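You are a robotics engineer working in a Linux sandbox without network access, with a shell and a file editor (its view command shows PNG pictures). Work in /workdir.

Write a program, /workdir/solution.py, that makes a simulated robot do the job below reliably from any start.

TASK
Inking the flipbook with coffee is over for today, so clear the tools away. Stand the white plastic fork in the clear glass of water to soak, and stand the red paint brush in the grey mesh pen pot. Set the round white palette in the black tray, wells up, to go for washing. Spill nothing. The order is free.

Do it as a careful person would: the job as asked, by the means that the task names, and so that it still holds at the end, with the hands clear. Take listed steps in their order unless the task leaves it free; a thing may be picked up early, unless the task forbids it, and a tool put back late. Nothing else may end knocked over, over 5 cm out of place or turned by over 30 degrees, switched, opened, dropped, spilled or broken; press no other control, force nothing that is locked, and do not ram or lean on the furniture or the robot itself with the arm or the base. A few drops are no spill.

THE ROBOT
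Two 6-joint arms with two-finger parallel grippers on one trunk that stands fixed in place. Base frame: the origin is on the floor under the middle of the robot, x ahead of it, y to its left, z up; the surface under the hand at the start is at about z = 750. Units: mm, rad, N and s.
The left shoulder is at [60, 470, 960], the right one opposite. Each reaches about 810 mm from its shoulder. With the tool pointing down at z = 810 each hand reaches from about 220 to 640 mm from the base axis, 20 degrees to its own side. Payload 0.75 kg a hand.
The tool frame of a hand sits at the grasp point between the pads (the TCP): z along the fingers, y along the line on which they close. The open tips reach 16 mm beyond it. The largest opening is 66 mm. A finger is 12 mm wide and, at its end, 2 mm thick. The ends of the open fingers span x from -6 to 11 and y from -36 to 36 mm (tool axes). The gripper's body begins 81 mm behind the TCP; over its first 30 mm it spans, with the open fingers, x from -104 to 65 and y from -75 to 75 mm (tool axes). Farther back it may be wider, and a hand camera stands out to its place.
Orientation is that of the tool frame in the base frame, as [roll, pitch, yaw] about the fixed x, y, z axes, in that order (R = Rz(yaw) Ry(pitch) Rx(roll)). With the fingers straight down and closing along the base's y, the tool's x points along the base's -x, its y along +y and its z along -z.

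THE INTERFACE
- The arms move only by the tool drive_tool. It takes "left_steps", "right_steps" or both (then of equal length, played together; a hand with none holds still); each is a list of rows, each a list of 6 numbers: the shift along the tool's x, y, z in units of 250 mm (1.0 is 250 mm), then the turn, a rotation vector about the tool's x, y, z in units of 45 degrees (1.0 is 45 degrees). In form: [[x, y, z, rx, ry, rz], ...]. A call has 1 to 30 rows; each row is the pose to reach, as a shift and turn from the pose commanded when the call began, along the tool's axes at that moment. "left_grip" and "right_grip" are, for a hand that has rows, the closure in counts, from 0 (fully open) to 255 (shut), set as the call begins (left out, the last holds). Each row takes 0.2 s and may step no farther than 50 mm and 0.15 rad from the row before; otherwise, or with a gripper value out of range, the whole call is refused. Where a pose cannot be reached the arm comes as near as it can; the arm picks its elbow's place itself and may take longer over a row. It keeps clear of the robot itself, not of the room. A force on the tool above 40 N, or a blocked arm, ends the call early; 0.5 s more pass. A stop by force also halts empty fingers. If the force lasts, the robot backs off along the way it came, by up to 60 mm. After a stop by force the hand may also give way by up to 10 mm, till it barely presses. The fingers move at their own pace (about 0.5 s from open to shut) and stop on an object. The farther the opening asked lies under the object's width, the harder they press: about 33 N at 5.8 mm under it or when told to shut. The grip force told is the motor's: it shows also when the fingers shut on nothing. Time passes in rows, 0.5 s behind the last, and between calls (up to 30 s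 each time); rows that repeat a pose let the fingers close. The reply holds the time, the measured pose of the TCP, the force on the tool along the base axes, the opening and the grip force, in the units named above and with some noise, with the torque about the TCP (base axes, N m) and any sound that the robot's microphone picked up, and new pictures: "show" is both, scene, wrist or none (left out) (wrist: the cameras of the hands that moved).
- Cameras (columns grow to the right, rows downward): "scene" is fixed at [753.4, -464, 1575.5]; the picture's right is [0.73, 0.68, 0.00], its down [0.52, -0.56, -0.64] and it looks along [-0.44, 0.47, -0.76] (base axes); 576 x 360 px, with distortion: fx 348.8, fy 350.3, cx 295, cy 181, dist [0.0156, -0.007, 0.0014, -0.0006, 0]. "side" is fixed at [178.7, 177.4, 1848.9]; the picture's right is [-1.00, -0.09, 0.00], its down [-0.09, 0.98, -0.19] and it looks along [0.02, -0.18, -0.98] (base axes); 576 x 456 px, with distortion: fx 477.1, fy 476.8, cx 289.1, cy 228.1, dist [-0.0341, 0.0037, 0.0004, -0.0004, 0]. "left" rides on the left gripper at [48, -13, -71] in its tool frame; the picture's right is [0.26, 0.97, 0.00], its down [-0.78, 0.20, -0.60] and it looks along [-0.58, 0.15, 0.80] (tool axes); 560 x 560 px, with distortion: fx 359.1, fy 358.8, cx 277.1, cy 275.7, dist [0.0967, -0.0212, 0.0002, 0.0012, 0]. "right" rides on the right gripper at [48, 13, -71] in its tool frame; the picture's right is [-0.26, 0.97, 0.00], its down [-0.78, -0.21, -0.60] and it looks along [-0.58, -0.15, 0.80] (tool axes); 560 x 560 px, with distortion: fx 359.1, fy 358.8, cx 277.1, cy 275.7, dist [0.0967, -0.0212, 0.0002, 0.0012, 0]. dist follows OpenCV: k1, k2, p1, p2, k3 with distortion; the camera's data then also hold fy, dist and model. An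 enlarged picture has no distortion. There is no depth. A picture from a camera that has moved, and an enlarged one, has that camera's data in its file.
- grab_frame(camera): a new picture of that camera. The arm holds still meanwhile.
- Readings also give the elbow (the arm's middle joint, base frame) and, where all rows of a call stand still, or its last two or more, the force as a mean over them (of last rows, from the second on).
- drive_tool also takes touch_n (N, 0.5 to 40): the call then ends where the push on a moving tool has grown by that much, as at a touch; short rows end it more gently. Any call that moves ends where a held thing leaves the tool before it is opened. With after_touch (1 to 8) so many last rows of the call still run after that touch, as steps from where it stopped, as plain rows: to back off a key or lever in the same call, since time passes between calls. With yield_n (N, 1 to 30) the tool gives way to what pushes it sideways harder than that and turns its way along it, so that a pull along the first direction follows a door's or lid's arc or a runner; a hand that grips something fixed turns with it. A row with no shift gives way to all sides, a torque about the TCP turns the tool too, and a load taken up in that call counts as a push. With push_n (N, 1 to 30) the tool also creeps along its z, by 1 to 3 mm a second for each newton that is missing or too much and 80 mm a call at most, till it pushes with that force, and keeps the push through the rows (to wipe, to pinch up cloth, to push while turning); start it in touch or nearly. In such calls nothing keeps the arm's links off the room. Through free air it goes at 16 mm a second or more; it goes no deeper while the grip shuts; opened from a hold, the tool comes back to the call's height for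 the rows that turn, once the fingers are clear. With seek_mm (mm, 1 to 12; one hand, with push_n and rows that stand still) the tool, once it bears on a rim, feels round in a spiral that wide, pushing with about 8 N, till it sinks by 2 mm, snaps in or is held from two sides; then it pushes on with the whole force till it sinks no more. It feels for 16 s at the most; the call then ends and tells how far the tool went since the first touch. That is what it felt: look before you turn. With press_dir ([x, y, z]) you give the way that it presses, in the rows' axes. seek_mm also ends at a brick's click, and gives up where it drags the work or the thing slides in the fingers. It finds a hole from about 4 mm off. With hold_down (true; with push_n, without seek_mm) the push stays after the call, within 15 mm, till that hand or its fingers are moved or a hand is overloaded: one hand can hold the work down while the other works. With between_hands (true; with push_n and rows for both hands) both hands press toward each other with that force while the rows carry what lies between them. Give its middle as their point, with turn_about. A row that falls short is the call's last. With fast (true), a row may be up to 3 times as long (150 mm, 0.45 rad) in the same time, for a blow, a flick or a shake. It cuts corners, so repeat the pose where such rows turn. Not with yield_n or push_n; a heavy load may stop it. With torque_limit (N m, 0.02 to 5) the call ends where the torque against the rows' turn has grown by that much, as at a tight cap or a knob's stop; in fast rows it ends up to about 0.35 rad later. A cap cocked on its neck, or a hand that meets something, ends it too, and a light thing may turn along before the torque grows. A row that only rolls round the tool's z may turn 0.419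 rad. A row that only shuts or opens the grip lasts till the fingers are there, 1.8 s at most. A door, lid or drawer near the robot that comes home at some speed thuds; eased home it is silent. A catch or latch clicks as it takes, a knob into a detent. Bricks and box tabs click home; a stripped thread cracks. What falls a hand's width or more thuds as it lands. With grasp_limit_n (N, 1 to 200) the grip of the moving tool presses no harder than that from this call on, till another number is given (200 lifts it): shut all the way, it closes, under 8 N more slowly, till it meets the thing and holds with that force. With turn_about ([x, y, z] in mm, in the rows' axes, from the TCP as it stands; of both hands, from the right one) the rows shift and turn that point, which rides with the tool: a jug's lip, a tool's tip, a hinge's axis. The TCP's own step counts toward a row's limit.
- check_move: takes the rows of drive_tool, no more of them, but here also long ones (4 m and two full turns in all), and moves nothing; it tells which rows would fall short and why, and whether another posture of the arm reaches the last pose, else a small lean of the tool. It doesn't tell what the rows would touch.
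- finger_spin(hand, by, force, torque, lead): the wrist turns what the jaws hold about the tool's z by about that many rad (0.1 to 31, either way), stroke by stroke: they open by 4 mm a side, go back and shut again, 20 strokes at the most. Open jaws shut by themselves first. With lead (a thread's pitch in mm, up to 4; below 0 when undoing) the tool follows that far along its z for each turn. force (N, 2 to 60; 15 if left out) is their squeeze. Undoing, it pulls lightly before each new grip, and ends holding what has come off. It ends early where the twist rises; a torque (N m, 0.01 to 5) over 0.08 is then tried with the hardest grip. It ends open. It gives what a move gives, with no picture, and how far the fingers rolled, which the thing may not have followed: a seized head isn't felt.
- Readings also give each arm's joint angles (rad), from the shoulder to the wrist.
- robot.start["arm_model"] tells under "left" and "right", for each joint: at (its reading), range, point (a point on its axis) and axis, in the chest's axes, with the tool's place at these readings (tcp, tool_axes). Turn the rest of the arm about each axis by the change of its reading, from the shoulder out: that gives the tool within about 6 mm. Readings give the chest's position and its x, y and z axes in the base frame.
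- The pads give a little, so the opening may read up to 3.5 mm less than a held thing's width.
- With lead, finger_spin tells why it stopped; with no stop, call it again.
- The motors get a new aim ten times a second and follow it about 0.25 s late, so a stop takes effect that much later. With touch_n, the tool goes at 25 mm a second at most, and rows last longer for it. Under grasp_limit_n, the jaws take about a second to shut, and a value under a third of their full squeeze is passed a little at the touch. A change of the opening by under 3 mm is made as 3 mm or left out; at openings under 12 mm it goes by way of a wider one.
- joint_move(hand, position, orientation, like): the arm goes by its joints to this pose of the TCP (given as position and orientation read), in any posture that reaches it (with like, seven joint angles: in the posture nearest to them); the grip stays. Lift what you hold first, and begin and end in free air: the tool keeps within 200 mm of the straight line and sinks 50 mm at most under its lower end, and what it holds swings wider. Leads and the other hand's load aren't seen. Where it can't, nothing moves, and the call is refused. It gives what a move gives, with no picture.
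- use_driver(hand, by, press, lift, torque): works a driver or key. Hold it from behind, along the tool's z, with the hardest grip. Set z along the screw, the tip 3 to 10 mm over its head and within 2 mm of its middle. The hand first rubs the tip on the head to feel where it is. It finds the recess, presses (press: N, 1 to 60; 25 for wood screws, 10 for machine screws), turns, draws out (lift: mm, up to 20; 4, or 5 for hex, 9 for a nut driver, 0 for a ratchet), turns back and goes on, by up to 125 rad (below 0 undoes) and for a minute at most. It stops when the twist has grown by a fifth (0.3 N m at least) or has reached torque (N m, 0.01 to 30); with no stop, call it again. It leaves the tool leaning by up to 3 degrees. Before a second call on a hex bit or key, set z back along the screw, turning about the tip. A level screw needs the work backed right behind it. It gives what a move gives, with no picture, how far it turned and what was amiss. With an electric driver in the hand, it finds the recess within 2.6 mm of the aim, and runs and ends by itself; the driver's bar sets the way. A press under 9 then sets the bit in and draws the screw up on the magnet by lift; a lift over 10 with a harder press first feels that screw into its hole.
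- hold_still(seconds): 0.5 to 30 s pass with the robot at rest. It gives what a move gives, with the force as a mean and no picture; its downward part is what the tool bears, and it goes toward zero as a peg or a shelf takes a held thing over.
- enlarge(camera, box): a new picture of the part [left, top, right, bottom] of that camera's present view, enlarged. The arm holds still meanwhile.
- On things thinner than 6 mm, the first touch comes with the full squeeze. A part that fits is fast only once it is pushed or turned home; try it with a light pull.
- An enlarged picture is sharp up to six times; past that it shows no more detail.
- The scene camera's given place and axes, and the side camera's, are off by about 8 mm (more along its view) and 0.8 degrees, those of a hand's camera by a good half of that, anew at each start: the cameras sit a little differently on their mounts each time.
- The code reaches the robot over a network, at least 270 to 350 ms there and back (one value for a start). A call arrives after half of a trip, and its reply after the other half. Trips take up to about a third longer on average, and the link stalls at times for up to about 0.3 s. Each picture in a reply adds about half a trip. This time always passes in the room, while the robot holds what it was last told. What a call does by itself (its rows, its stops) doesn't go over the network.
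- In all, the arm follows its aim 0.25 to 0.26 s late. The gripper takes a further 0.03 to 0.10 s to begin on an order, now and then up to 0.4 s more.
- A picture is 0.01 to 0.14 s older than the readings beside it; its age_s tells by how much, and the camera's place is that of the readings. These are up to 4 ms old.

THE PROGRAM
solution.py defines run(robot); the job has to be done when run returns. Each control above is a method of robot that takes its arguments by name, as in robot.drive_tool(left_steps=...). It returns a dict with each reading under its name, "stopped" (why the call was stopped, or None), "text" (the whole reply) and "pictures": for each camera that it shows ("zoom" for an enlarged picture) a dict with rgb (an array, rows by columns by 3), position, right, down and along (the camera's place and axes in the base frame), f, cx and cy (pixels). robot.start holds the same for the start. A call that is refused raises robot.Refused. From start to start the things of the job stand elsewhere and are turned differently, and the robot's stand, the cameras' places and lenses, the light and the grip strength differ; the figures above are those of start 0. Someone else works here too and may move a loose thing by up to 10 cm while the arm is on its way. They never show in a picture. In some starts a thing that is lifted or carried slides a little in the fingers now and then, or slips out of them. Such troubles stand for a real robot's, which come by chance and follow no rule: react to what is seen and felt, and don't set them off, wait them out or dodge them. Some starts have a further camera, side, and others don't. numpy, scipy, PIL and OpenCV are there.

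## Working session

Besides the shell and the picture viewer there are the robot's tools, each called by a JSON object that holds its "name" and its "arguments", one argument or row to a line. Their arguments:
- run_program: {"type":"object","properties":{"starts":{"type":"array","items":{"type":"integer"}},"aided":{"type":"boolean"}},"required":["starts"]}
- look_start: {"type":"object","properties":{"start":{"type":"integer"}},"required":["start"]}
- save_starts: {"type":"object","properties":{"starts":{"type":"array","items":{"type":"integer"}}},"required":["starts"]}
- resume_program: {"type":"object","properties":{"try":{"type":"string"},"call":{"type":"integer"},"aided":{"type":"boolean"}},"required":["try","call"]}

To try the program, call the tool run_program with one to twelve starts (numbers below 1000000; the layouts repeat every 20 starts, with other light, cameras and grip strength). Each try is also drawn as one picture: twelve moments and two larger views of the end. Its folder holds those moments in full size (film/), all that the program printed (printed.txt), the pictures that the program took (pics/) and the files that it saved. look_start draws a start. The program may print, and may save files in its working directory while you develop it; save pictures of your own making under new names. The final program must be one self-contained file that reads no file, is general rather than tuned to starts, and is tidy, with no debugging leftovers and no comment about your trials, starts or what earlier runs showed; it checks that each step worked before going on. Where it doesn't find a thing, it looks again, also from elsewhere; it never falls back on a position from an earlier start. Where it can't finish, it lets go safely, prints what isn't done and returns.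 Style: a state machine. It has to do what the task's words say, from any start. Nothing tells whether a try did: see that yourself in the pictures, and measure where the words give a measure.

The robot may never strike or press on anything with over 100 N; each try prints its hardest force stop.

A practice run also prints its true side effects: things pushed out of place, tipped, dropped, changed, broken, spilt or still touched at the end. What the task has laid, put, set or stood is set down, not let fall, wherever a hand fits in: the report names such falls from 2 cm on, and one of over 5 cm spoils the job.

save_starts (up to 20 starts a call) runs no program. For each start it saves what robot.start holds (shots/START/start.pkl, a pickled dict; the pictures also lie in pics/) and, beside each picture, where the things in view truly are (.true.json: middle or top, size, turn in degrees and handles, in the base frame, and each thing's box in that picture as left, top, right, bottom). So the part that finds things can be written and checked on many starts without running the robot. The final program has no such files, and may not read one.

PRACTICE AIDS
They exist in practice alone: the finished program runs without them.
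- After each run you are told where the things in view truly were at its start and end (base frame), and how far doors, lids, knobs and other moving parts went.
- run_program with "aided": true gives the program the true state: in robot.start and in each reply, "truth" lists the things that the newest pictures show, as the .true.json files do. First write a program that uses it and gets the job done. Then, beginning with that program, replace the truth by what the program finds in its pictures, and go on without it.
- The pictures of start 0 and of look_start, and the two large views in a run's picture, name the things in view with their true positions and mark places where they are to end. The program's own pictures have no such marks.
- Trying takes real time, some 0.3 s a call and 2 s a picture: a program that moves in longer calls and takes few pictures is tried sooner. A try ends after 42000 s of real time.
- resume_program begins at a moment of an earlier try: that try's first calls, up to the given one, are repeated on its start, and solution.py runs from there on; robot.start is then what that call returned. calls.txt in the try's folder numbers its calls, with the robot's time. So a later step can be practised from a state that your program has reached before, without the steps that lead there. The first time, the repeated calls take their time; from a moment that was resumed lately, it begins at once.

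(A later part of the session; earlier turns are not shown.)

```bash
cd /workdir && ls && wc -l src/*.py && cat dev/build.sh
```

```text
dev
pics
runs
shots
solution.py
src
start0
  238 src/10_arm.py
   34 src/15_hand.py
  347 src/20_vision.py
  303 src/30_plan.py
  221 src/40_eyes.py
  352 src/50_job.py
 1495 total
#!/bin/bash
cd /workdir
cat src/*.py > solution.py
if [ "$1" = dev ]; then cat dev/wrap.py >> solution.py; fi
python -m py_compile solution.py && rm -rf __pycache__ && wc -l solution.py
```

```bash
cd /workdir && cat src/10_arm.py src/15_hand.py
```

```text
from collections import namedtuple
from copy import copy

import cv2
import numpy as np
from scipy.optimize import least_squares
from scipy.spatial.transform import Rotation

TABLE = 750.0
UP = np.array([0.0, 0.0, 1.0])
SIDES = ("left", "right")
WIDE_OPEN = 66.0
EMPTY = 1.2
LOOSE = 4.0


class Trouble(Exception):
    """A step did not go as planned."""


# ---------------------------------------------------------------- geometry

def turn(vector):
    """Rotation matrix (or matrices) of a rotation vector."""
    vector = np.asarray(vector, float)
    return Rotation.from_rotvec(vector.reshape(-1, 3)).as_matrix().reshape(vector.shape + (3,))


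def about(axis, angle):
    """Rotation about base axis 0, 1 or 2; the angle may be an array."""
    return turn(np.multiply.outer(angle, np.eye(3)[axis]))


def turn_vector(matrix):
    return Rotation.from_matrix(matrix).as_rotvec()


def heading(angle):
    return np.stack([np.cos(angle), np.sin(angle), np.zeros_like(angle)], -1)


def unit(vector):
    return vector / np.linalg.norm(vector, axis=-1, keepdims=True)


def combinations(*values):
    """Arrays that together run through every choice of one of each of these values."""
    return [mesh.ravel() for mesh in np.meshgrid(*values, indexing="ij")]


def grid(low, high, step):
    """Spots on the table between two corners."""
    return np.column_stack(combinations(np.arange(low[0], high[0], step), np.arange(low[1], high[1], step), TABLE))


def hand_axes(yaw, pitch=0.0, roll=0.0):
    """Tool axes with the camera facing `yaw` and the fingers swung from the vertical toward it by `pitch`."""
    return about(2, yaw) @ about(1, -pitch) @ about(0, roll) @ np.diag([-1.0, 1.0, -1.0])


# ---------------------------------------------------------------- the arms

class Kinematics:
    """Closed-form kinematics of one arm, sized from the robot's own model."""

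    FLANGE = np.array([[0.0, 0.0, 1.0], [0.0, 1.0, 0.0], [-1.0, 0.0, 0.0]])
    REACH = 580.0

    def __init__(self, start, side):
        model = start["arm_model"][side]
        points = np.array(model["point"])
        upper = points[3] - points[1]
        self.sign = 1.0 if side == "right" else -1.0
        self.shoulder = points[1] + start["chest position"]
        self.upper = np.linalg.norm(upper)
        self.fore = np.linalg.norm(points[5] - points[3])
        self.hand = np.linalg.norm(model["tcp"] - points[5])
        self.crook = np.arctan2(upper @ heading(self.sign * model["at"][0]), upper[2]) - model["at"][1]
        self.low, self.high = np.delete(model["range"], 2, 0).T + [[0.15], [-0.15]]
        self.low[3:5], self.high[3] = (-2.2, 0.3), 2.2
        self.offsets = np.zeros(6)

    def corrected(self, offsets, shift):
        """The same arm with its joints off their readings and its shoulder off its place by so much."""
        other = copy(self)
        other.offsets, other.shoulder = offsets, self.shoulder + shift
        return other

    def links(self, q):
        """Elbow, wrist, TCP and tool axes for joint angles q."""
        q = np.moveaxis(q + self.offsets, -1, 0)
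        waist = about(2, self.sign * q[0])
        elbow = self.shoulder + self.upper * (waist @ about(1, q[1] + self.crook))[..., 2]
        forearm = waist @ about(1, q[1] + q[2] - np.pi / 2)
        wrist = elbow + self.fore * forearm[..., 0]
        axes = forearm @ about(0, self.sign * q[3]) @ about(1, q[4]) @ about(0, self.sign * q[5]) @ self.FLANGE
        return elbow, wrist, wrist + self.hand * axes[..., 2], axes

    def pose(self, q):
        return self.links(q)[2:]

    def solve(self, place, axes):
        """Joint angles for a pose (or poses), and by how many rad they keep inside their limits."""
        wrist = place - self.hand * axes[..., 2] - self.shoulder
        axes = np.broadcast_to(axes, wrist.shape + (3,))
        span = np.linalg.norm(wrist, axis=-1)
        a, b, c = self.upper, self.fore, np.clip(span, 100.0, self.upper + self.fore - 1.0)
        waist = np.arctan2(wrist[..., 1], wrist[..., 0])
        shoulder = (np.arctan2(np.hypot(wrist[..., 0], wrist[..., 1]), wrist[..., 2])
                    - np.arccos((a * a + c * c - b * b) / (2 * a * c)) - self.crook)
        elbow = np.arccos((c * c - a * a - b * b) / (2 * a * b)) + self.crook
        forearm = about(2, waist) @ about(1, shoulder + elbow - np.pi / 2)
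        m = np.swapaxes(forearm, -1, -2) @ axes @ self.FLANGE.T
        q = np.stack([self.sign * waist, shoulder, elbow,
                      self.sign * np.arctan2(m[..., 1, 0], -m[..., 2, 0]),
                      np.arccos(np.clip(m[..., 0, 0], -1, 1)),
                      self.sign * np.arctan2(m[..., 0, 1], m[..., 0, 2])], -1) - self.offsets
        room = np.minimum(q - self.low, self.high - q).min(-1)
        return q, np.minimum(room, (self.REACH - span) / 100.0)


class Arm:
    """One arm: `model` is what its readings go by, `kin` what it truly does. It leads each joint by its friction and sag."""

    FRICTION = np.array([0.002, 0.018, 0.007, 0.003, 0.003, 0.003])
    FOREARM = np.array([[0, 0, -35], [25, 0, -20], [-25, 0, -20], [0, 25, -20], [0, -25, -20]])

    def __init__(self, robot, side):
        self.robot, self.side = robot, side
        self.model = self.kin = Kinematics(robot.start, side)
        self.sag = np.zeros(6)
        self.way = np.zeros(6)
        self.load = ()
        self.read(robot.start)
        self.aim = self.read_pose

    def read(self, reply):
        self.read_pose = (np.array(reply[self.side + "_position"], float),
                          Rotation.from_euler("xyz", reply[self.side + "_orientation"]).as_matrix())
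        self.q = self.model.solve(*self.read_pose)[0]
        self.width = reply[self.side + "_width"]

    @property
    def place(self):
        return self.kin.pose(self.q)[0]

    @property
    def axes(self):
        return self.kin.pose(self.q)[1]

    def solve(self, place, axes):
        return self.kin.solve(place, axes)

    def within_reach(self, place, axes):
        """The place, drawn toward the shoulder as far as the arm's length demands."""
        wrist = place - self.kin.hand * axes[..., 2] - self.kin.shoulder
        most = np.sqrt(np.maximum(self.kin.REACH ** 2 - wrist[..., 2:] ** 2, 0))
        return place - wrist * [1, 1, 0] * np.maximum(1 - most / np.linalg.norm(wrist[..., :2], axis=-1, keepdims=True), 0)

    @property
    def outline(self):
        return self.hand(self.width, *self.load)

    def hand(self, opening, *load):
        """Points on the hand and on its load, in the tool frame."""
        return np.vstack(hand_parts(self.side, opening) + load)

    def body(self, q, points):
        """These tool-frame points and the forearm's underside in the base frame, for joint angles q."""
        elbow, wrist = self.kin.links(q)[:2]
        forearm = np.linspace(wrist, elbow, 9, axis=-2)
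        return np.concatenate([carried(points, *self.kin.pose(q))] + [forearm + side for side in self.FOREARM], -2)

    def send(self, poses, **options):
        """Command these poses, one a row."""
        for first in range(0, len(poses), 30):
            part = poses[first:first + 30]
            place, axes = self.aim
            rows = [np.r_[axes.T @ (p - place) / 250.0, turn_vector(axes.T @ r) / (np.pi / 4)].tolist()
                    for p, r in part]
            reply = self.robot.drive_tool(**{self.side + "_steps": rows}, **options)
            self.read(reply)
            self.aim = part[-1]
            if reply["stopped"]:
                self.aim, self.way = self.read_pose, np.zeros(6)
                raise Trouble(f"the {self.side} arm stopped: {reply['stopped']}")

    def follow(self, path, free=True):
        """Go through these joint angles. In free air the lag that is left tells the sag."""
        poses, last = [], self.q
        for q in path:
            self.way, last = np.where(np.abs(q - last) > 3e-4, np.sign(q - last), self.way), q
            poses += self.rows_to(poses[-1] if poses else self.aim, self.model.pose(q + self.sag + self.way * self.FRICTION))
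        self.send(poses + poses[-1:])
        if free:
            self.sag = np.clip(self.sag + path[-1] - self.q, -0.04, 0.04)

    @staticmethod
    def rows_to(start, end, step=45.0, swing=0.14):
        """Poses along the straight way from start to end, no farther apart than step and swing."""
        shift, spin = end[0] - start[0], turn_vector(end[1] @ start[1].T)
        count = int(max(np.linalg.norm(shift) / step, np.linalg.norm(spin) / swing)) + 1
        return [(start[0] + shift * k / count, turn(spin * k / count) @ start[1]) for k in range(1, count + 1)]

    def glide(self, place, axes=None, step=15.0, free=True):
        """Go along a straight line."""
        poses = self.rows_to((self.place, self.axes), (place, self.axes if axes is None else axes), step, 0.08)
        self.follow([self.solve(*pose)[0] for pose in poses], free)

    def settle(self, place, axes, step=15.0):
        """Go along a straight line and trim what is left of the error."""
        for _ in range(3):
            self.glide(place, axes, step)
            if np.linalg.norm(self.place - place) < 2.0:
                return

    def swing(self, path, pace=0.11):
        """Go along a path of joint angles, easing in and out."""
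        steps = np.abs(np.diff(path, axis=0))
        way = np.r_[0, np.maximum(np.linalg.norm(steps, axis=1), 2 * np.linalg.norm(steps[:, :3], axis=1)).cumsum()]
        if way[-1] > 0.02:
            stations = way[-1] * (1 - np.cos(np.linspace(0, np.pi, int(1.4 * way[-1] / pace) + 3)[1:])) / 2
            self.follow(np.column_stack([np.interp(stations, way, joint) for joint in path.T]))

    def touch_down(self, place, axes, above=10.0, below=14.0):
        """Feel for a surface that should stop the TCP at this place. Returns how much higher it does, or None."""
        self.settle(place + (above + 7.0) * UP, axes, 6.0)
        self.glide(place + above * UP, axes, 4.0)
        rises = [np.inf, self.place[2] - place[2]]
        for height in np.arange(above - 3.0, -below - 1.0, -3.0):
            self.glide(place + height * UP, axes, free=False)
            rises.append(self.place[2] - place[2])
            if rises[-1] > height + (4.0 if rises[-3] - rises[-1] < 2.5 else 10.0):
                return rises[-1]
        return None

    def grip(self, opening):
        self.send([self.aim] * 4, **{self.side + "_grip": int(round(255 * (1 - opening / WIDE_OPEN)))})


def loft(*sections, step=14.0):
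    """Points on the edges of a body that runs through rectangular sections (z, x from, x to, y from, y to)."""
    points = []
    for a, b in zip(sections, sections[1:]):
        for z, x0, x1, y0, y1 in np.linspace(a, b, int(abs(b[0] - a[0]) / step) + 2):
            xs, ys = (np.linspace(p, q, int(abs(q - p) / step) + 2) for p, q in ((x0, x1), (y0, y1)))
            points += [(x, y, z) for x in xs for y in ys if x in xs[[0, -1]] or y in ys[[0, -1]]]
    return np.array(points)


FINGER = loft((16, -1, 10, 0, 2), (-20, -13, 17, 3, 16), (-40, -24, 25, 5, 27), (-72, -20, 22, 7, 27))
FINGER_OUTLINE = np.array([(-12.5, 2.8, -20.0), (-1.0, 0.0, 16.0), (9.0, 0.2, 16.0), (16.7, 14.9, -20.0)])
CAMERA = loft((-70, 43, 60, 4, 25), (-82, 41, 66, 2, 27), (-94, 25, 62, 4, 25), step=26)
PALM = (loft((-78, -21, 21, -75, 75), (-108, -23, 23, -75, 75), step=19),
        loft((-100, -106, -72, -22, 22), (-145, -108, -30, -22, 22), step=26),
        loft((-106, -40, 35, -35, 35), (-230, -40, 35, -35, 35), step=40))


def hand_parts(side, opening):
    """The two fingers and the other parts of a hand, as points in its tool frame."""
    finger = FINGER + [0, opening / 2, 0]
    return (finger, finger * [1, -1, 1], CAMERA * [1, 1 if side == "right" else -1, 1]) + PALM


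def carried(points, place, axes):
    """Tool-frame points in the base frame, for one pose or many."""
    return points @ np.swapaxes(axes, -1, -2) + place[..., None, :]


def tip_depth(pitch):
    """How far the fingertips reach below the TCP."""
    return 16 * np.cos(pitch) + 10 * max(np.sin(pitch), 0.0)
```

```bash
cd /workdir && cat src/20_vision.py
```

```text
# ---------------------------------------------------------------- pictures

class View:
    """A pinhole picture with its camera's pose, and the part of it that shows the room."""

    def __init__(self, rgb, seen, lens, position, axes):
        self.rgb, self.seen, self.lens, self.position, self.axes = rgb, seen, lens, position, axes

    @staticmethod
    def camera(picture):
        lens = np.array([[picture["f"], 0, picture["cx"]], [0, picture.get("fy", picture["f"]), picture["cy"]], [0, 0, 1]])
        axes = Rotation.from_matrix(np.array([picture[k] for k in ("right", "down", "along")]).T).as_matrix()
        return lens, np.array(picture["position"], float), axes

    @staticmethod
    def balanced(rgb):
        """The colours with the whitest things made neutral."""
        clear = rgb[rgb.max(-1) < 250]
        white = np.median(clear[clear.min(-1) >= np.percentile(clear.min(-1), 98)], axis=0) + 1
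        return rgb * np.clip(white.mean() / white, 0.9, 1.1)

    @classmethod
    def of(cls, picture):
        lens, position, axes = cls.camera(picture)
        bend = np.array(picture.get("dist", np.zeros(5)), float)
        rgb = cv2.undistort(picture["rgb"].astype(np.float32), lens, bend)
        seen = cv2.undistort(np.ones(rgb.shape[:2], np.float32), lens, bend) > 0.99
        return cls(cls.balanced(rgb), seen.astype(np.uint8), lens, position, axes)

    @classmethod
    def joined(cls, tiles):
        """One view blended from enlarged tiles of the same camera."""
        focal = max(tile["f"] for tile in tiles)
        corners = np.array([(np.array(corner) - [tile["cx"], tile["cy"]]) * focal / tile["f"]
                            for tile in tiles for corner in ((0, 0), tile["rgb"].shape[1::-1])])
        lens = np.array([[focal, 0, -corners[:, 0].min()], [0, focal, -corners[:, 1].min()], [0, 0, 1]])
        size, total = np.ptp(corners, axis=0).astype(int).tolist(), 0.0
        for tile in tiles:
            own, position, axes = cls.camera(tile)
            share = np.outer(*(np.bartlett(count) for count in tile["rgb"].shape[:2]))[..., None]
            layers = np.dstack([tile["rgb"] * share, share]).astype(np.float32)
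            total = total + cv2.warpPerspective(layers, lens @ np.linalg.inv(own), size)
        share = total[..., 3:]
        rgb = cls.balanced(total[..., :3] / np.maximum(share, 1e-9))
        return cls(rgb, (share[..., 0] > 0).astype(np.uint8), lens, position, axes)

    def moved(self, shift=0.0, spin=np.eye(3)):
        """The same picture with the camera turned about the origin, then shifted."""
        return View(self.rgb, self.seen.copy(), self.lens, spin @ self.position + shift, spin @ self.axes)

    def pixels(self, points):
        local = (points - self.position) @ self.axes @ self.lens.T
        return local[..., :2] / np.maximum(local[..., 2:], 1.0)

    def ground(self, pixels, height):
        """Where the rays through these pixels come down to a height."""
        rays = np.insert(pixels, 2, 1.0, axis=-1) @ np.linalg.inv(self.lens).T @ self.axes.T
        return self.position + rays * ((height - self.position[2]) / rays[..., 2])[..., None]

    def sample(self, layer, points):
        """A layer of this picture at the pixels of these points; not a number where they are hidden."""
        spots = np.clip(np.rint(self.pixels(points)), -1, self.seen.shape[::-1]).astype(int) + 1
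        return np.pad(np.where(self.seen, layer, np.nan), 1, constant_values=np.nan)[spots[..., 1], spots[..., 0]]

    def hide(self, points, margin):
        """Mask what lies behind the hull of these points."""
        points = np.vstack([points + margin * way for way in np.vstack([np.eye(3), -np.eye(3)])])
        cv2.fillConvexPoly(self.seen, cv2.convexHull(np.clip(self.pixels(points), -1e4, 1e4).astype(np.int32)), 0)

    def plan(self, height, corner, size):
        """The level plane at a height as seen from here, a pixel a millimetre: colours, and where they count."""
        origin = np.append(corner, height) - self.position
        warp = self.lens @ self.axes.T @ np.column_stack([[1, 0, 0], [0, 1, 0], origin])
        blur = 0.4 * self.lens[0, 0] / np.linalg.norm(origin + np.append(size, 0) / 2)
        rgb = cv2.GaussianBlur(self.rgb, (0, 0), blur) if blur > 0.5 else self.rgb
        rgb, seen = (cv2.warpPerspective(layer, warp, size.tolist(), flags=cv2.INTER_LINEAR | cv2.WARP_INVERSE_MAP)
                     for layer in (rgb, self.seen))
        x, y = np.arange(size[0]), np.arange(size[1])[:, None]
        steep = np.hypot(x + origin[0], y + origin[1]) < -2.6 * origin[2]
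        seen[~steep | (warp[2, 0] * x + warp[2, 1] * y + warp[2, 2] < 1.0)] = 0
        return rgb, cv2.erode(seen, np.ones((7, 7), np.uint8))


def slope(layer, blur):
    layer = cv2.GaussianBlur(layer, (0, 0), blur)
    return cv2.Sobel(layer, -1, 1, 0, scale=0.125) + 1j * cv2.Sobel(layer, -1, 0, 1, scale=0.125)


def smooth(field, blur):
    return cv2.GaussianBlur(field.real, (0, 0), blur) + 1j * cv2.GaussianBlur(field.imag, (0, 0), blur)


def edges(rgb):
    """The way in which it gets lighter, nearly of length one at any clear edge."""
    field = slope(np.log(rgb.mean(-1) + 12), 1.2)
    return field / (np.abs(field) + 0.025)


def lines(rgb):
    """The doubled direction across thin lines and edges of either sign."""
    field = slope(np.log(rgb.mean(-1) + 12), 0.6)
    return smooth(field ** 2 / (np.abs(field) ** 2 + 0.02 ** 2), 1.0)


def bands(rgb):
    """Lines, spread by a few millimetres."""
    field = smooth(lines(rgb), 2.5)
    return field / np.hypot(np.abs(field), 0.25)


def reds(rgb):
    return np.clip(4.0 * (rgb[..., 0] - rgb[..., 1]) / (rgb.sum(-1) + 40) - 0.15, 0, 1)


def whites(rgb):
    return np.log(rgb.min(-1) + 12)


def creams(rgb):
    warmth = (rgb[..., 0] - rgb[..., 2]) / (rgb.sum(-1) + 40)
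    return np.clip((0.034 - np.abs(warmth - 0.047)) / 0.015, 0, 1) * np.clip((rgb[..., 1] - 50) / 40, 0, 1)


TURNS = {edges: 1, lines: 2, bands: 2, reds: 0, creams: 0}


def ring(weight, radius, count=48):
    """Probes on a circle, facing inward."""
    way = np.exp(2j * np.pi * np.arange(count) / count)
    return weight, radius * way, -way


def chain(weight, *corners, step=4.0):
    """Probes along a chain of corners, facing to its right."""
    spots, ways = [], []
    for a, b in zip(corners, corners[1:]):
        count = int(abs(b - a) / step) + 1
        spots += [a + (b - a) * (k + 0.5) / count for k in range(count)]
        ways += [-1j * (b - a) / abs(b - a)] * count
    return weight, np.array(spots), np.array(ways)


def flanks(weight, *corners, step=4.0):
    """Probes along a chain of corners and along its mirror image in the x axis, facing inward."""
    _, spots, ways = chain(weight, *corners, step=step)
    return weight, np.r_[spots, spots.conj()], np.r_[ways, ways.conj()]


class Layer:
    """Probes in one level plane: what a cue should read at spots (x + iy) around a thing's middle."""

    def __init__(self, cue, height, *parts):
        self.cue, self.height = cue, TABLE + height
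        self.spots = np.concatenate([spots for _, spots, _ in parts])
        self.wants = np.concatenate([weight * ways ** TURNS[cue] / len(ways) for weight, _, ways in parts])

    def turned(self, yaw):
        spin = np.exp(1j * np.asarray(yaw))[..., None]
        return self.spots * spin, self.wants * spin ** TURNS[self.cue]


Sight = namedtuple("Sight", "match share x y yaw")


class Shape:
    """How a thing looks from above; `least` is the match that counts as seeing it."""

    def __init__(self, *layers, least, yaws=1, cell=3):
        self.layers, self.least, self.cell = layers, least, cell
        self.yaws = np.arange(yaws) * 2 * np.pi / yaws
        self.radius = cell * int(max(np.abs(layer.spots).max() for layer in layers) / cell + 6)

    def search(self, view, low, high, tries=3, yaw=None):
        """The best matches with the middle between two corners, and near a yaw if given, each with its share in view."""
        yaws = self.yaws if yaw is None else self.yaws[np.cos(self.yaws - yaw) > 0.96]
        corner = np.floor(low) - self.radius
        size = self.cell * ((high - low) // self.cell + 1).astype(int) + 2 * self.radius
        plans = {height: view.plan(height, corner, size) for height in {layer.height for layer in self.layers}}
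        if not any(seen.any() for _, seen in plans.values()):
            return []
        masks = [plans[layer.height][1] for layer in self.layers]
        fields = [(layer.cue(plans[layer.height][0]) * mask).astype(np.complex64) for layer, mask in zip(self.layers, masks)]
        scores = sum(self.sweep(layer, field, yaws) for layer, field in zip(self.layers, fields))
        found = []
        for _ in range(tries):
            turned, row, column = np.unravel_index(scores.argmax(), scores.shape)
            alike = np.cos(yaws - yaws[turned]) > 0.5
            scores[alike, max(row - 4, 0):row + 5, max(column - 4, 0):column + 5] = -1.0
            spot = self.cell * (column + 1j * row) + (self.radius + self.cell // 2) * (1 + 1j)
            match, share, spot, yaw = self.refine(fields, masks, spot, yaws[turned])
            found.append(Sight(match, share, spot.real + corner[0], spot.imag + corner[1], yaw))
        return sorted(found, reverse=True)

    def fit(self, view, spot, reach, rises=(0.0,), yaw=None):
        """The best match near a spot, if the thing may lie above the table by any of these rises."""
        sights = [(self.worth(sight) - 0.0003 * rise ** 2, sight) for rise in rises
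                  for sight in self.search(view.moved(-rise * UP), spot - reach, spot + reach, 1, yaw)]
        return max(sights)[1] if sights else None

    def worth(self, sight):
        return sight.match - self.least * sight.share

    def clear(self, sight, share=0.7):
        """Whether a match counts, if at least this share of the thing has to be in view."""
        return sight.match > self.least * max(sight.share, share)

    def sweep(self, layer, field, yaws):
        """A layer's match in each cell and at each yaw."""
        shrink = 1 / self.cell
        coarse = cv2.resize(np.dstack([field.real, field.imag]), None, fx=shrink, fy=shrink, interpolation=cv2.INTER_AREA)
        half, scores = self.radius // self.cell, []
        for spots, wants in zip(*layer.turned(yaws)):
            kernel = np.zeros((2 * half + 1, 2 * half + 1), np.complex64)
            np.add.at(kernel, self.index(spots * shrink + half * (1 + 1j)), wants)
            scores.append(cv2.matchTemplate(coarse, np.dstack([kernel.real, kernel.imag]), cv2.TM_CCORR))
        return np.array(scores)

    def refine(self, fields, masks, spot, yaw):
        """The best match within a few millimetres and a step of yaw."""
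        steps = np.arange(-self.cell - 2, self.cell + 3)
        middles = (spot + steps + 1j * steps[:, None]).reshape(-1, 1, 1)
        yaws = yaw + (np.linspace(-1.25, 1.25, 11) * self.yaws[1] if len(self.yaws) > 1 else np.zeros(1))
        match = shown = whole = 0.0
        for layer, field, mask in zip(self.layers, fields, masks):
            spots, wants = layer.turned(yaws)
            at = self.index(middles + spots)
            match = match + (field[at] * wants.conj()).real.sum(-1)
            shown = shown + (mask[at] * np.abs(wants)).sum(-1)
            whole += np.abs(layer.wants).sum()
        best = np.unravel_index(match.argmax(), match.shape)
        return match[best], shown[best] / whole, middles[best[0], 0, 0], yaws[best[1]]

    @staticmethod
    def index(spots):
        return np.rint(spots.imag).astype(int), np.rint(spots.real).astype(int)


class AnyShape(Shape):
    """A thing that looks like one of several shapes."""

    def __init__(self, *shapes, least):
        self.shapes, self.least = shapes, least

    def search(self, *where):
        return sorted((sight for shape in self.shapes for sight in shape.search(*where)), reverse=True)


def fork_shape(roll=0.0, slant=0.0):
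    """The fork, rolled about its length and with its tines raised by a slant."""
    along, half, arch = np.array([(-76, 0, 2), (-75, 3, 2), (-72, 5.5, 2), (-66, 6.5, 3), (-40, 5.6, 6), (-15, 4.5, 9), (5, 3.6, 9),
                                  (16, 3.8, 7), (24, 8, 5), (32, 10.8, 3), (45, 11, 2), (58, 10, 4), (70, 9, 8)]).T
    along, section = np.r_[along[::-1], along[1:]], np.r_[-half[::-1], half[1:]] + 1j * (np.r_[arch[::-1], arch[1:]] - 5.5)
    section = section * np.exp(1j * roll) + 1j * slant * along
    corners = (along + 1j * section.real)[::1 if np.cos(roll) > 0 else -1]
    heights = (section.imag - section.imag.min())[::1 if np.cos(roll) > 0 else -1]
    levels, whole = (heights[1:] + heights[:-1]) // 10, np.abs(np.diff(corners)).sum()
    return Shape(*(Layer(edges, 5 * level + 3, *(chain(abs(b - a) / whole, a, b) for a, b in zip(
        corners[:-1][levels == level], corners[1:][levels == level]))) for level in set(levels)), least=0.72, yaws=90)


SHAPES = {
    "palette": Shape(Layer(edges, 10, ring(0.75, 79.3, 96)), Layer(lines, 10, ring(0.25, 39)), least=0.52),
    "pot": Shape(Layer(lines, 96, ring(0.2, 39.5)), Layer(edges, 96, ring(-0.25, 37), ring(0.25, 41.5)),
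                 Layer(edges, 10, ring(0.3, 42)), least=0.52),
    "jug": Shape(Layer(creams, 20, ring(0.2, 26)), Layer(edges, 20, ring(0.25, 30)),
                 Layer(creams, 60, ring(0.15, 20), flanks(0.15, 30, 56), ring(-0.3, 72)),
                 Layer(creams, 79, ring(0.1, 21)), Layer(lines, 79, ring(0.15, 22)), least=0.5, yaws=24),
    "glass": Shape(Layer(lines, 91, ring(0.6, 39.5, 80)), Layer(edges, 47, ring(0.25, 34.3)),
                   Layer(lines, 6, ring(0.15, 35)), least=0.4),
    "tray": Shape(Layer(bands, 65, flanks(0.55, -166 + 126j, 171 + 126j, 171), flanks(0.1, -171 + 100j, -171 + 124j),
                        flanks(-0.03, -215 + 126j, -180 + 126j), flanks(-0.03, 180 + 126j, 215 + 126j),
                        flanks(-0.04, 171 + 135j, 171 + 170j)),
                  Layer(bands, 5, flanks(0.1, -169, -169 + 95j), flanks(0.25, -150 - 109j, 150 + 109j)),
                  least=0.55, yaws=120, cell=5),
    "fork": fork_shape(),
    "brush": Shape(Layer(reds, 3, flanks(0.6, -38, 80), flanks(-0.6, -50 + 8j, 74 + 8j), flanks(-0.1, 95, 108),
                         flanks(0.2, -50.5, -38.5, step=1.5), flanks(-0.3, -64.5, -51.5, step=1.5)),
                   Layer(lines, 3, flanks(0.2, -88 + 2j, -52 + 2.5j)), least=0.55, yaws=120),
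}
FALLEN_FORK = AnyShape(fork_shape(), fork_shape(np.pi, 0.07), fork_shape(2.2), fork_shape(-2.2), least=0.62)


def fit_mount(view, opening):
    """How far a hand's camera truly sits from its given place, by the dark fingers before something light.

    The view is in the tool frame. Returns the shift and the match of the fingers' outline.
    """
    corners = FINGER_OUTLINE + [0, opening / 2, 0]
    chain = np.vstack([np.linspace(a, b, count + 2)[1:-1] for a, b, count in zip(corners, corners[1:], (14, 6, 14))])
    ways = np.repeat(unit(np.diff(corners, axis=0)), (14, 6, 14), axis=0)
    points, ways = np.vstack([chain, chain * [1, -1, 1]]), np.vstack([ways, ways * [-1, 1, -1]])
    outward = unit(view.pixels(points + ways) - view.pixels(points)) @ [-1j, 1]
    shift, field = np.zeros(3), edges(view.rgb) * cv2.erode(view.seen, np.ones((9, 9), np.uint8))
    for blur, step, count in ((2.5, 1.0, 13), (0.8, 0.25, 6)):
        shifts = shift + step * (np.array(list(np.ndindex(*[2 * count + 1] * 3))) - count)
        found = np.nan_to_num(view.sample(smooth(field, blur), points - shifts[:, None]))
        matches = (found * outward.conj()).real.mean(1)
        shift = shifts[matches.argmax()]
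    return shift, matches.max()


def palette_outline(view, middle):
    """Pixels on the palette's outline, found along spokes from its rough middle."""
    corner = np.floor(middle) - 110
    rgb, seen = view.plan(TABLE + 10, corner, np.array([220, 220]))
    radii, ways = np.arange(64, 97, 0.25), ring(1, 1, 120)[1]
    spots = complex(*(middle - corner)) + ways[:, None] * radii
    maps = spots.real.astype(np.float32), spots.imag.astype(np.float32)
    light = cv2.remap(cv2.GaussianBlur(rgb.mean(-1), (0, 0), 0.7), *maps, cv2.INTER_LINEAR)
    drop = np.log(light[:, :-12] + 60) - np.log(light[:, 12:] + 60)
    edge = (light[:, 4:-8] - light[:, 8:-4]) * (drop > 0.8 * drop.max(1, keepdims=True))
    clear = (drop.max(1) > 0.5) & cv2.remap(seen, *maps, cv2.INTER_NEAREST).all(1)
    spots = (spots[np.arange(len(spots)), edge.argmax(1) + 6] + complex(*corner))[clear]
    return view.pixels(np.column_stack([spots.real, spots.imag, np.full(len(spots), TABLE + 10)]))


def corrected(model, view, errors):
    """An arm's model and a view in its tool frame, set right by the errors of joints, shoulder and camera, in spreads."""
    joints, shoulder, spin, shift = np.split(errors, [6, 9, 12])
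    return (model.corrected(joints * np.radians([0.35, 0.3, 0.35, 2.0, 2.0, 2.0]), shoulder * 3.5),
            view.moved(shift * 0.6, turn(spin * np.radians(0.35))))


def fit_errors(sights, middle):
    """The errors of both arms, from sights (arm, joint angles, view in the tool frame, outline) of the palette.

    Returns the errors, the palette's middle and the worst misfit of a sight, in spreads.
    """
    def misfits(x):
        parts = [x[2:]]
        for (arm, q, view, outline), own in zip(sights, x[32:].reshape(-1, 3)):
            kin, view = corrected(arm.model, view, x[2:32].reshape(2, -1)[SIDES.index(arm.side)])
            place, axes = kin.pose(q)
            view = view.moved(place + 0.5 * own, axes)
            spokes = view.ground(outline, TABLE + 12)[:, :2] - x[:2]
            slant = (x[:2] - view.position[:2]) / (view.position[2] - TABLE)
            error = np.linalg.norm(spokes, axis=1) - 78.95 - 1.5 * np.abs(unit(spokes) @ slant)
            parts.append(np.arcsinh(error / 0.5) * 0.6)
        return np.concatenate(parts)

    x = least_squares(misfits, np.r_[middle, np.zeros(30 + 3 * len(sights))], x_scale="jac").x
    return x[2:32].reshape(2, -1), x[:2], np.abs(x[32:]).max()


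STREAKS = {"fork": (whites, 0.4, 12.0, 50.0, 148.0), "brush": (reds, 0.3, 8.0, 30.0, 130.0)}
```

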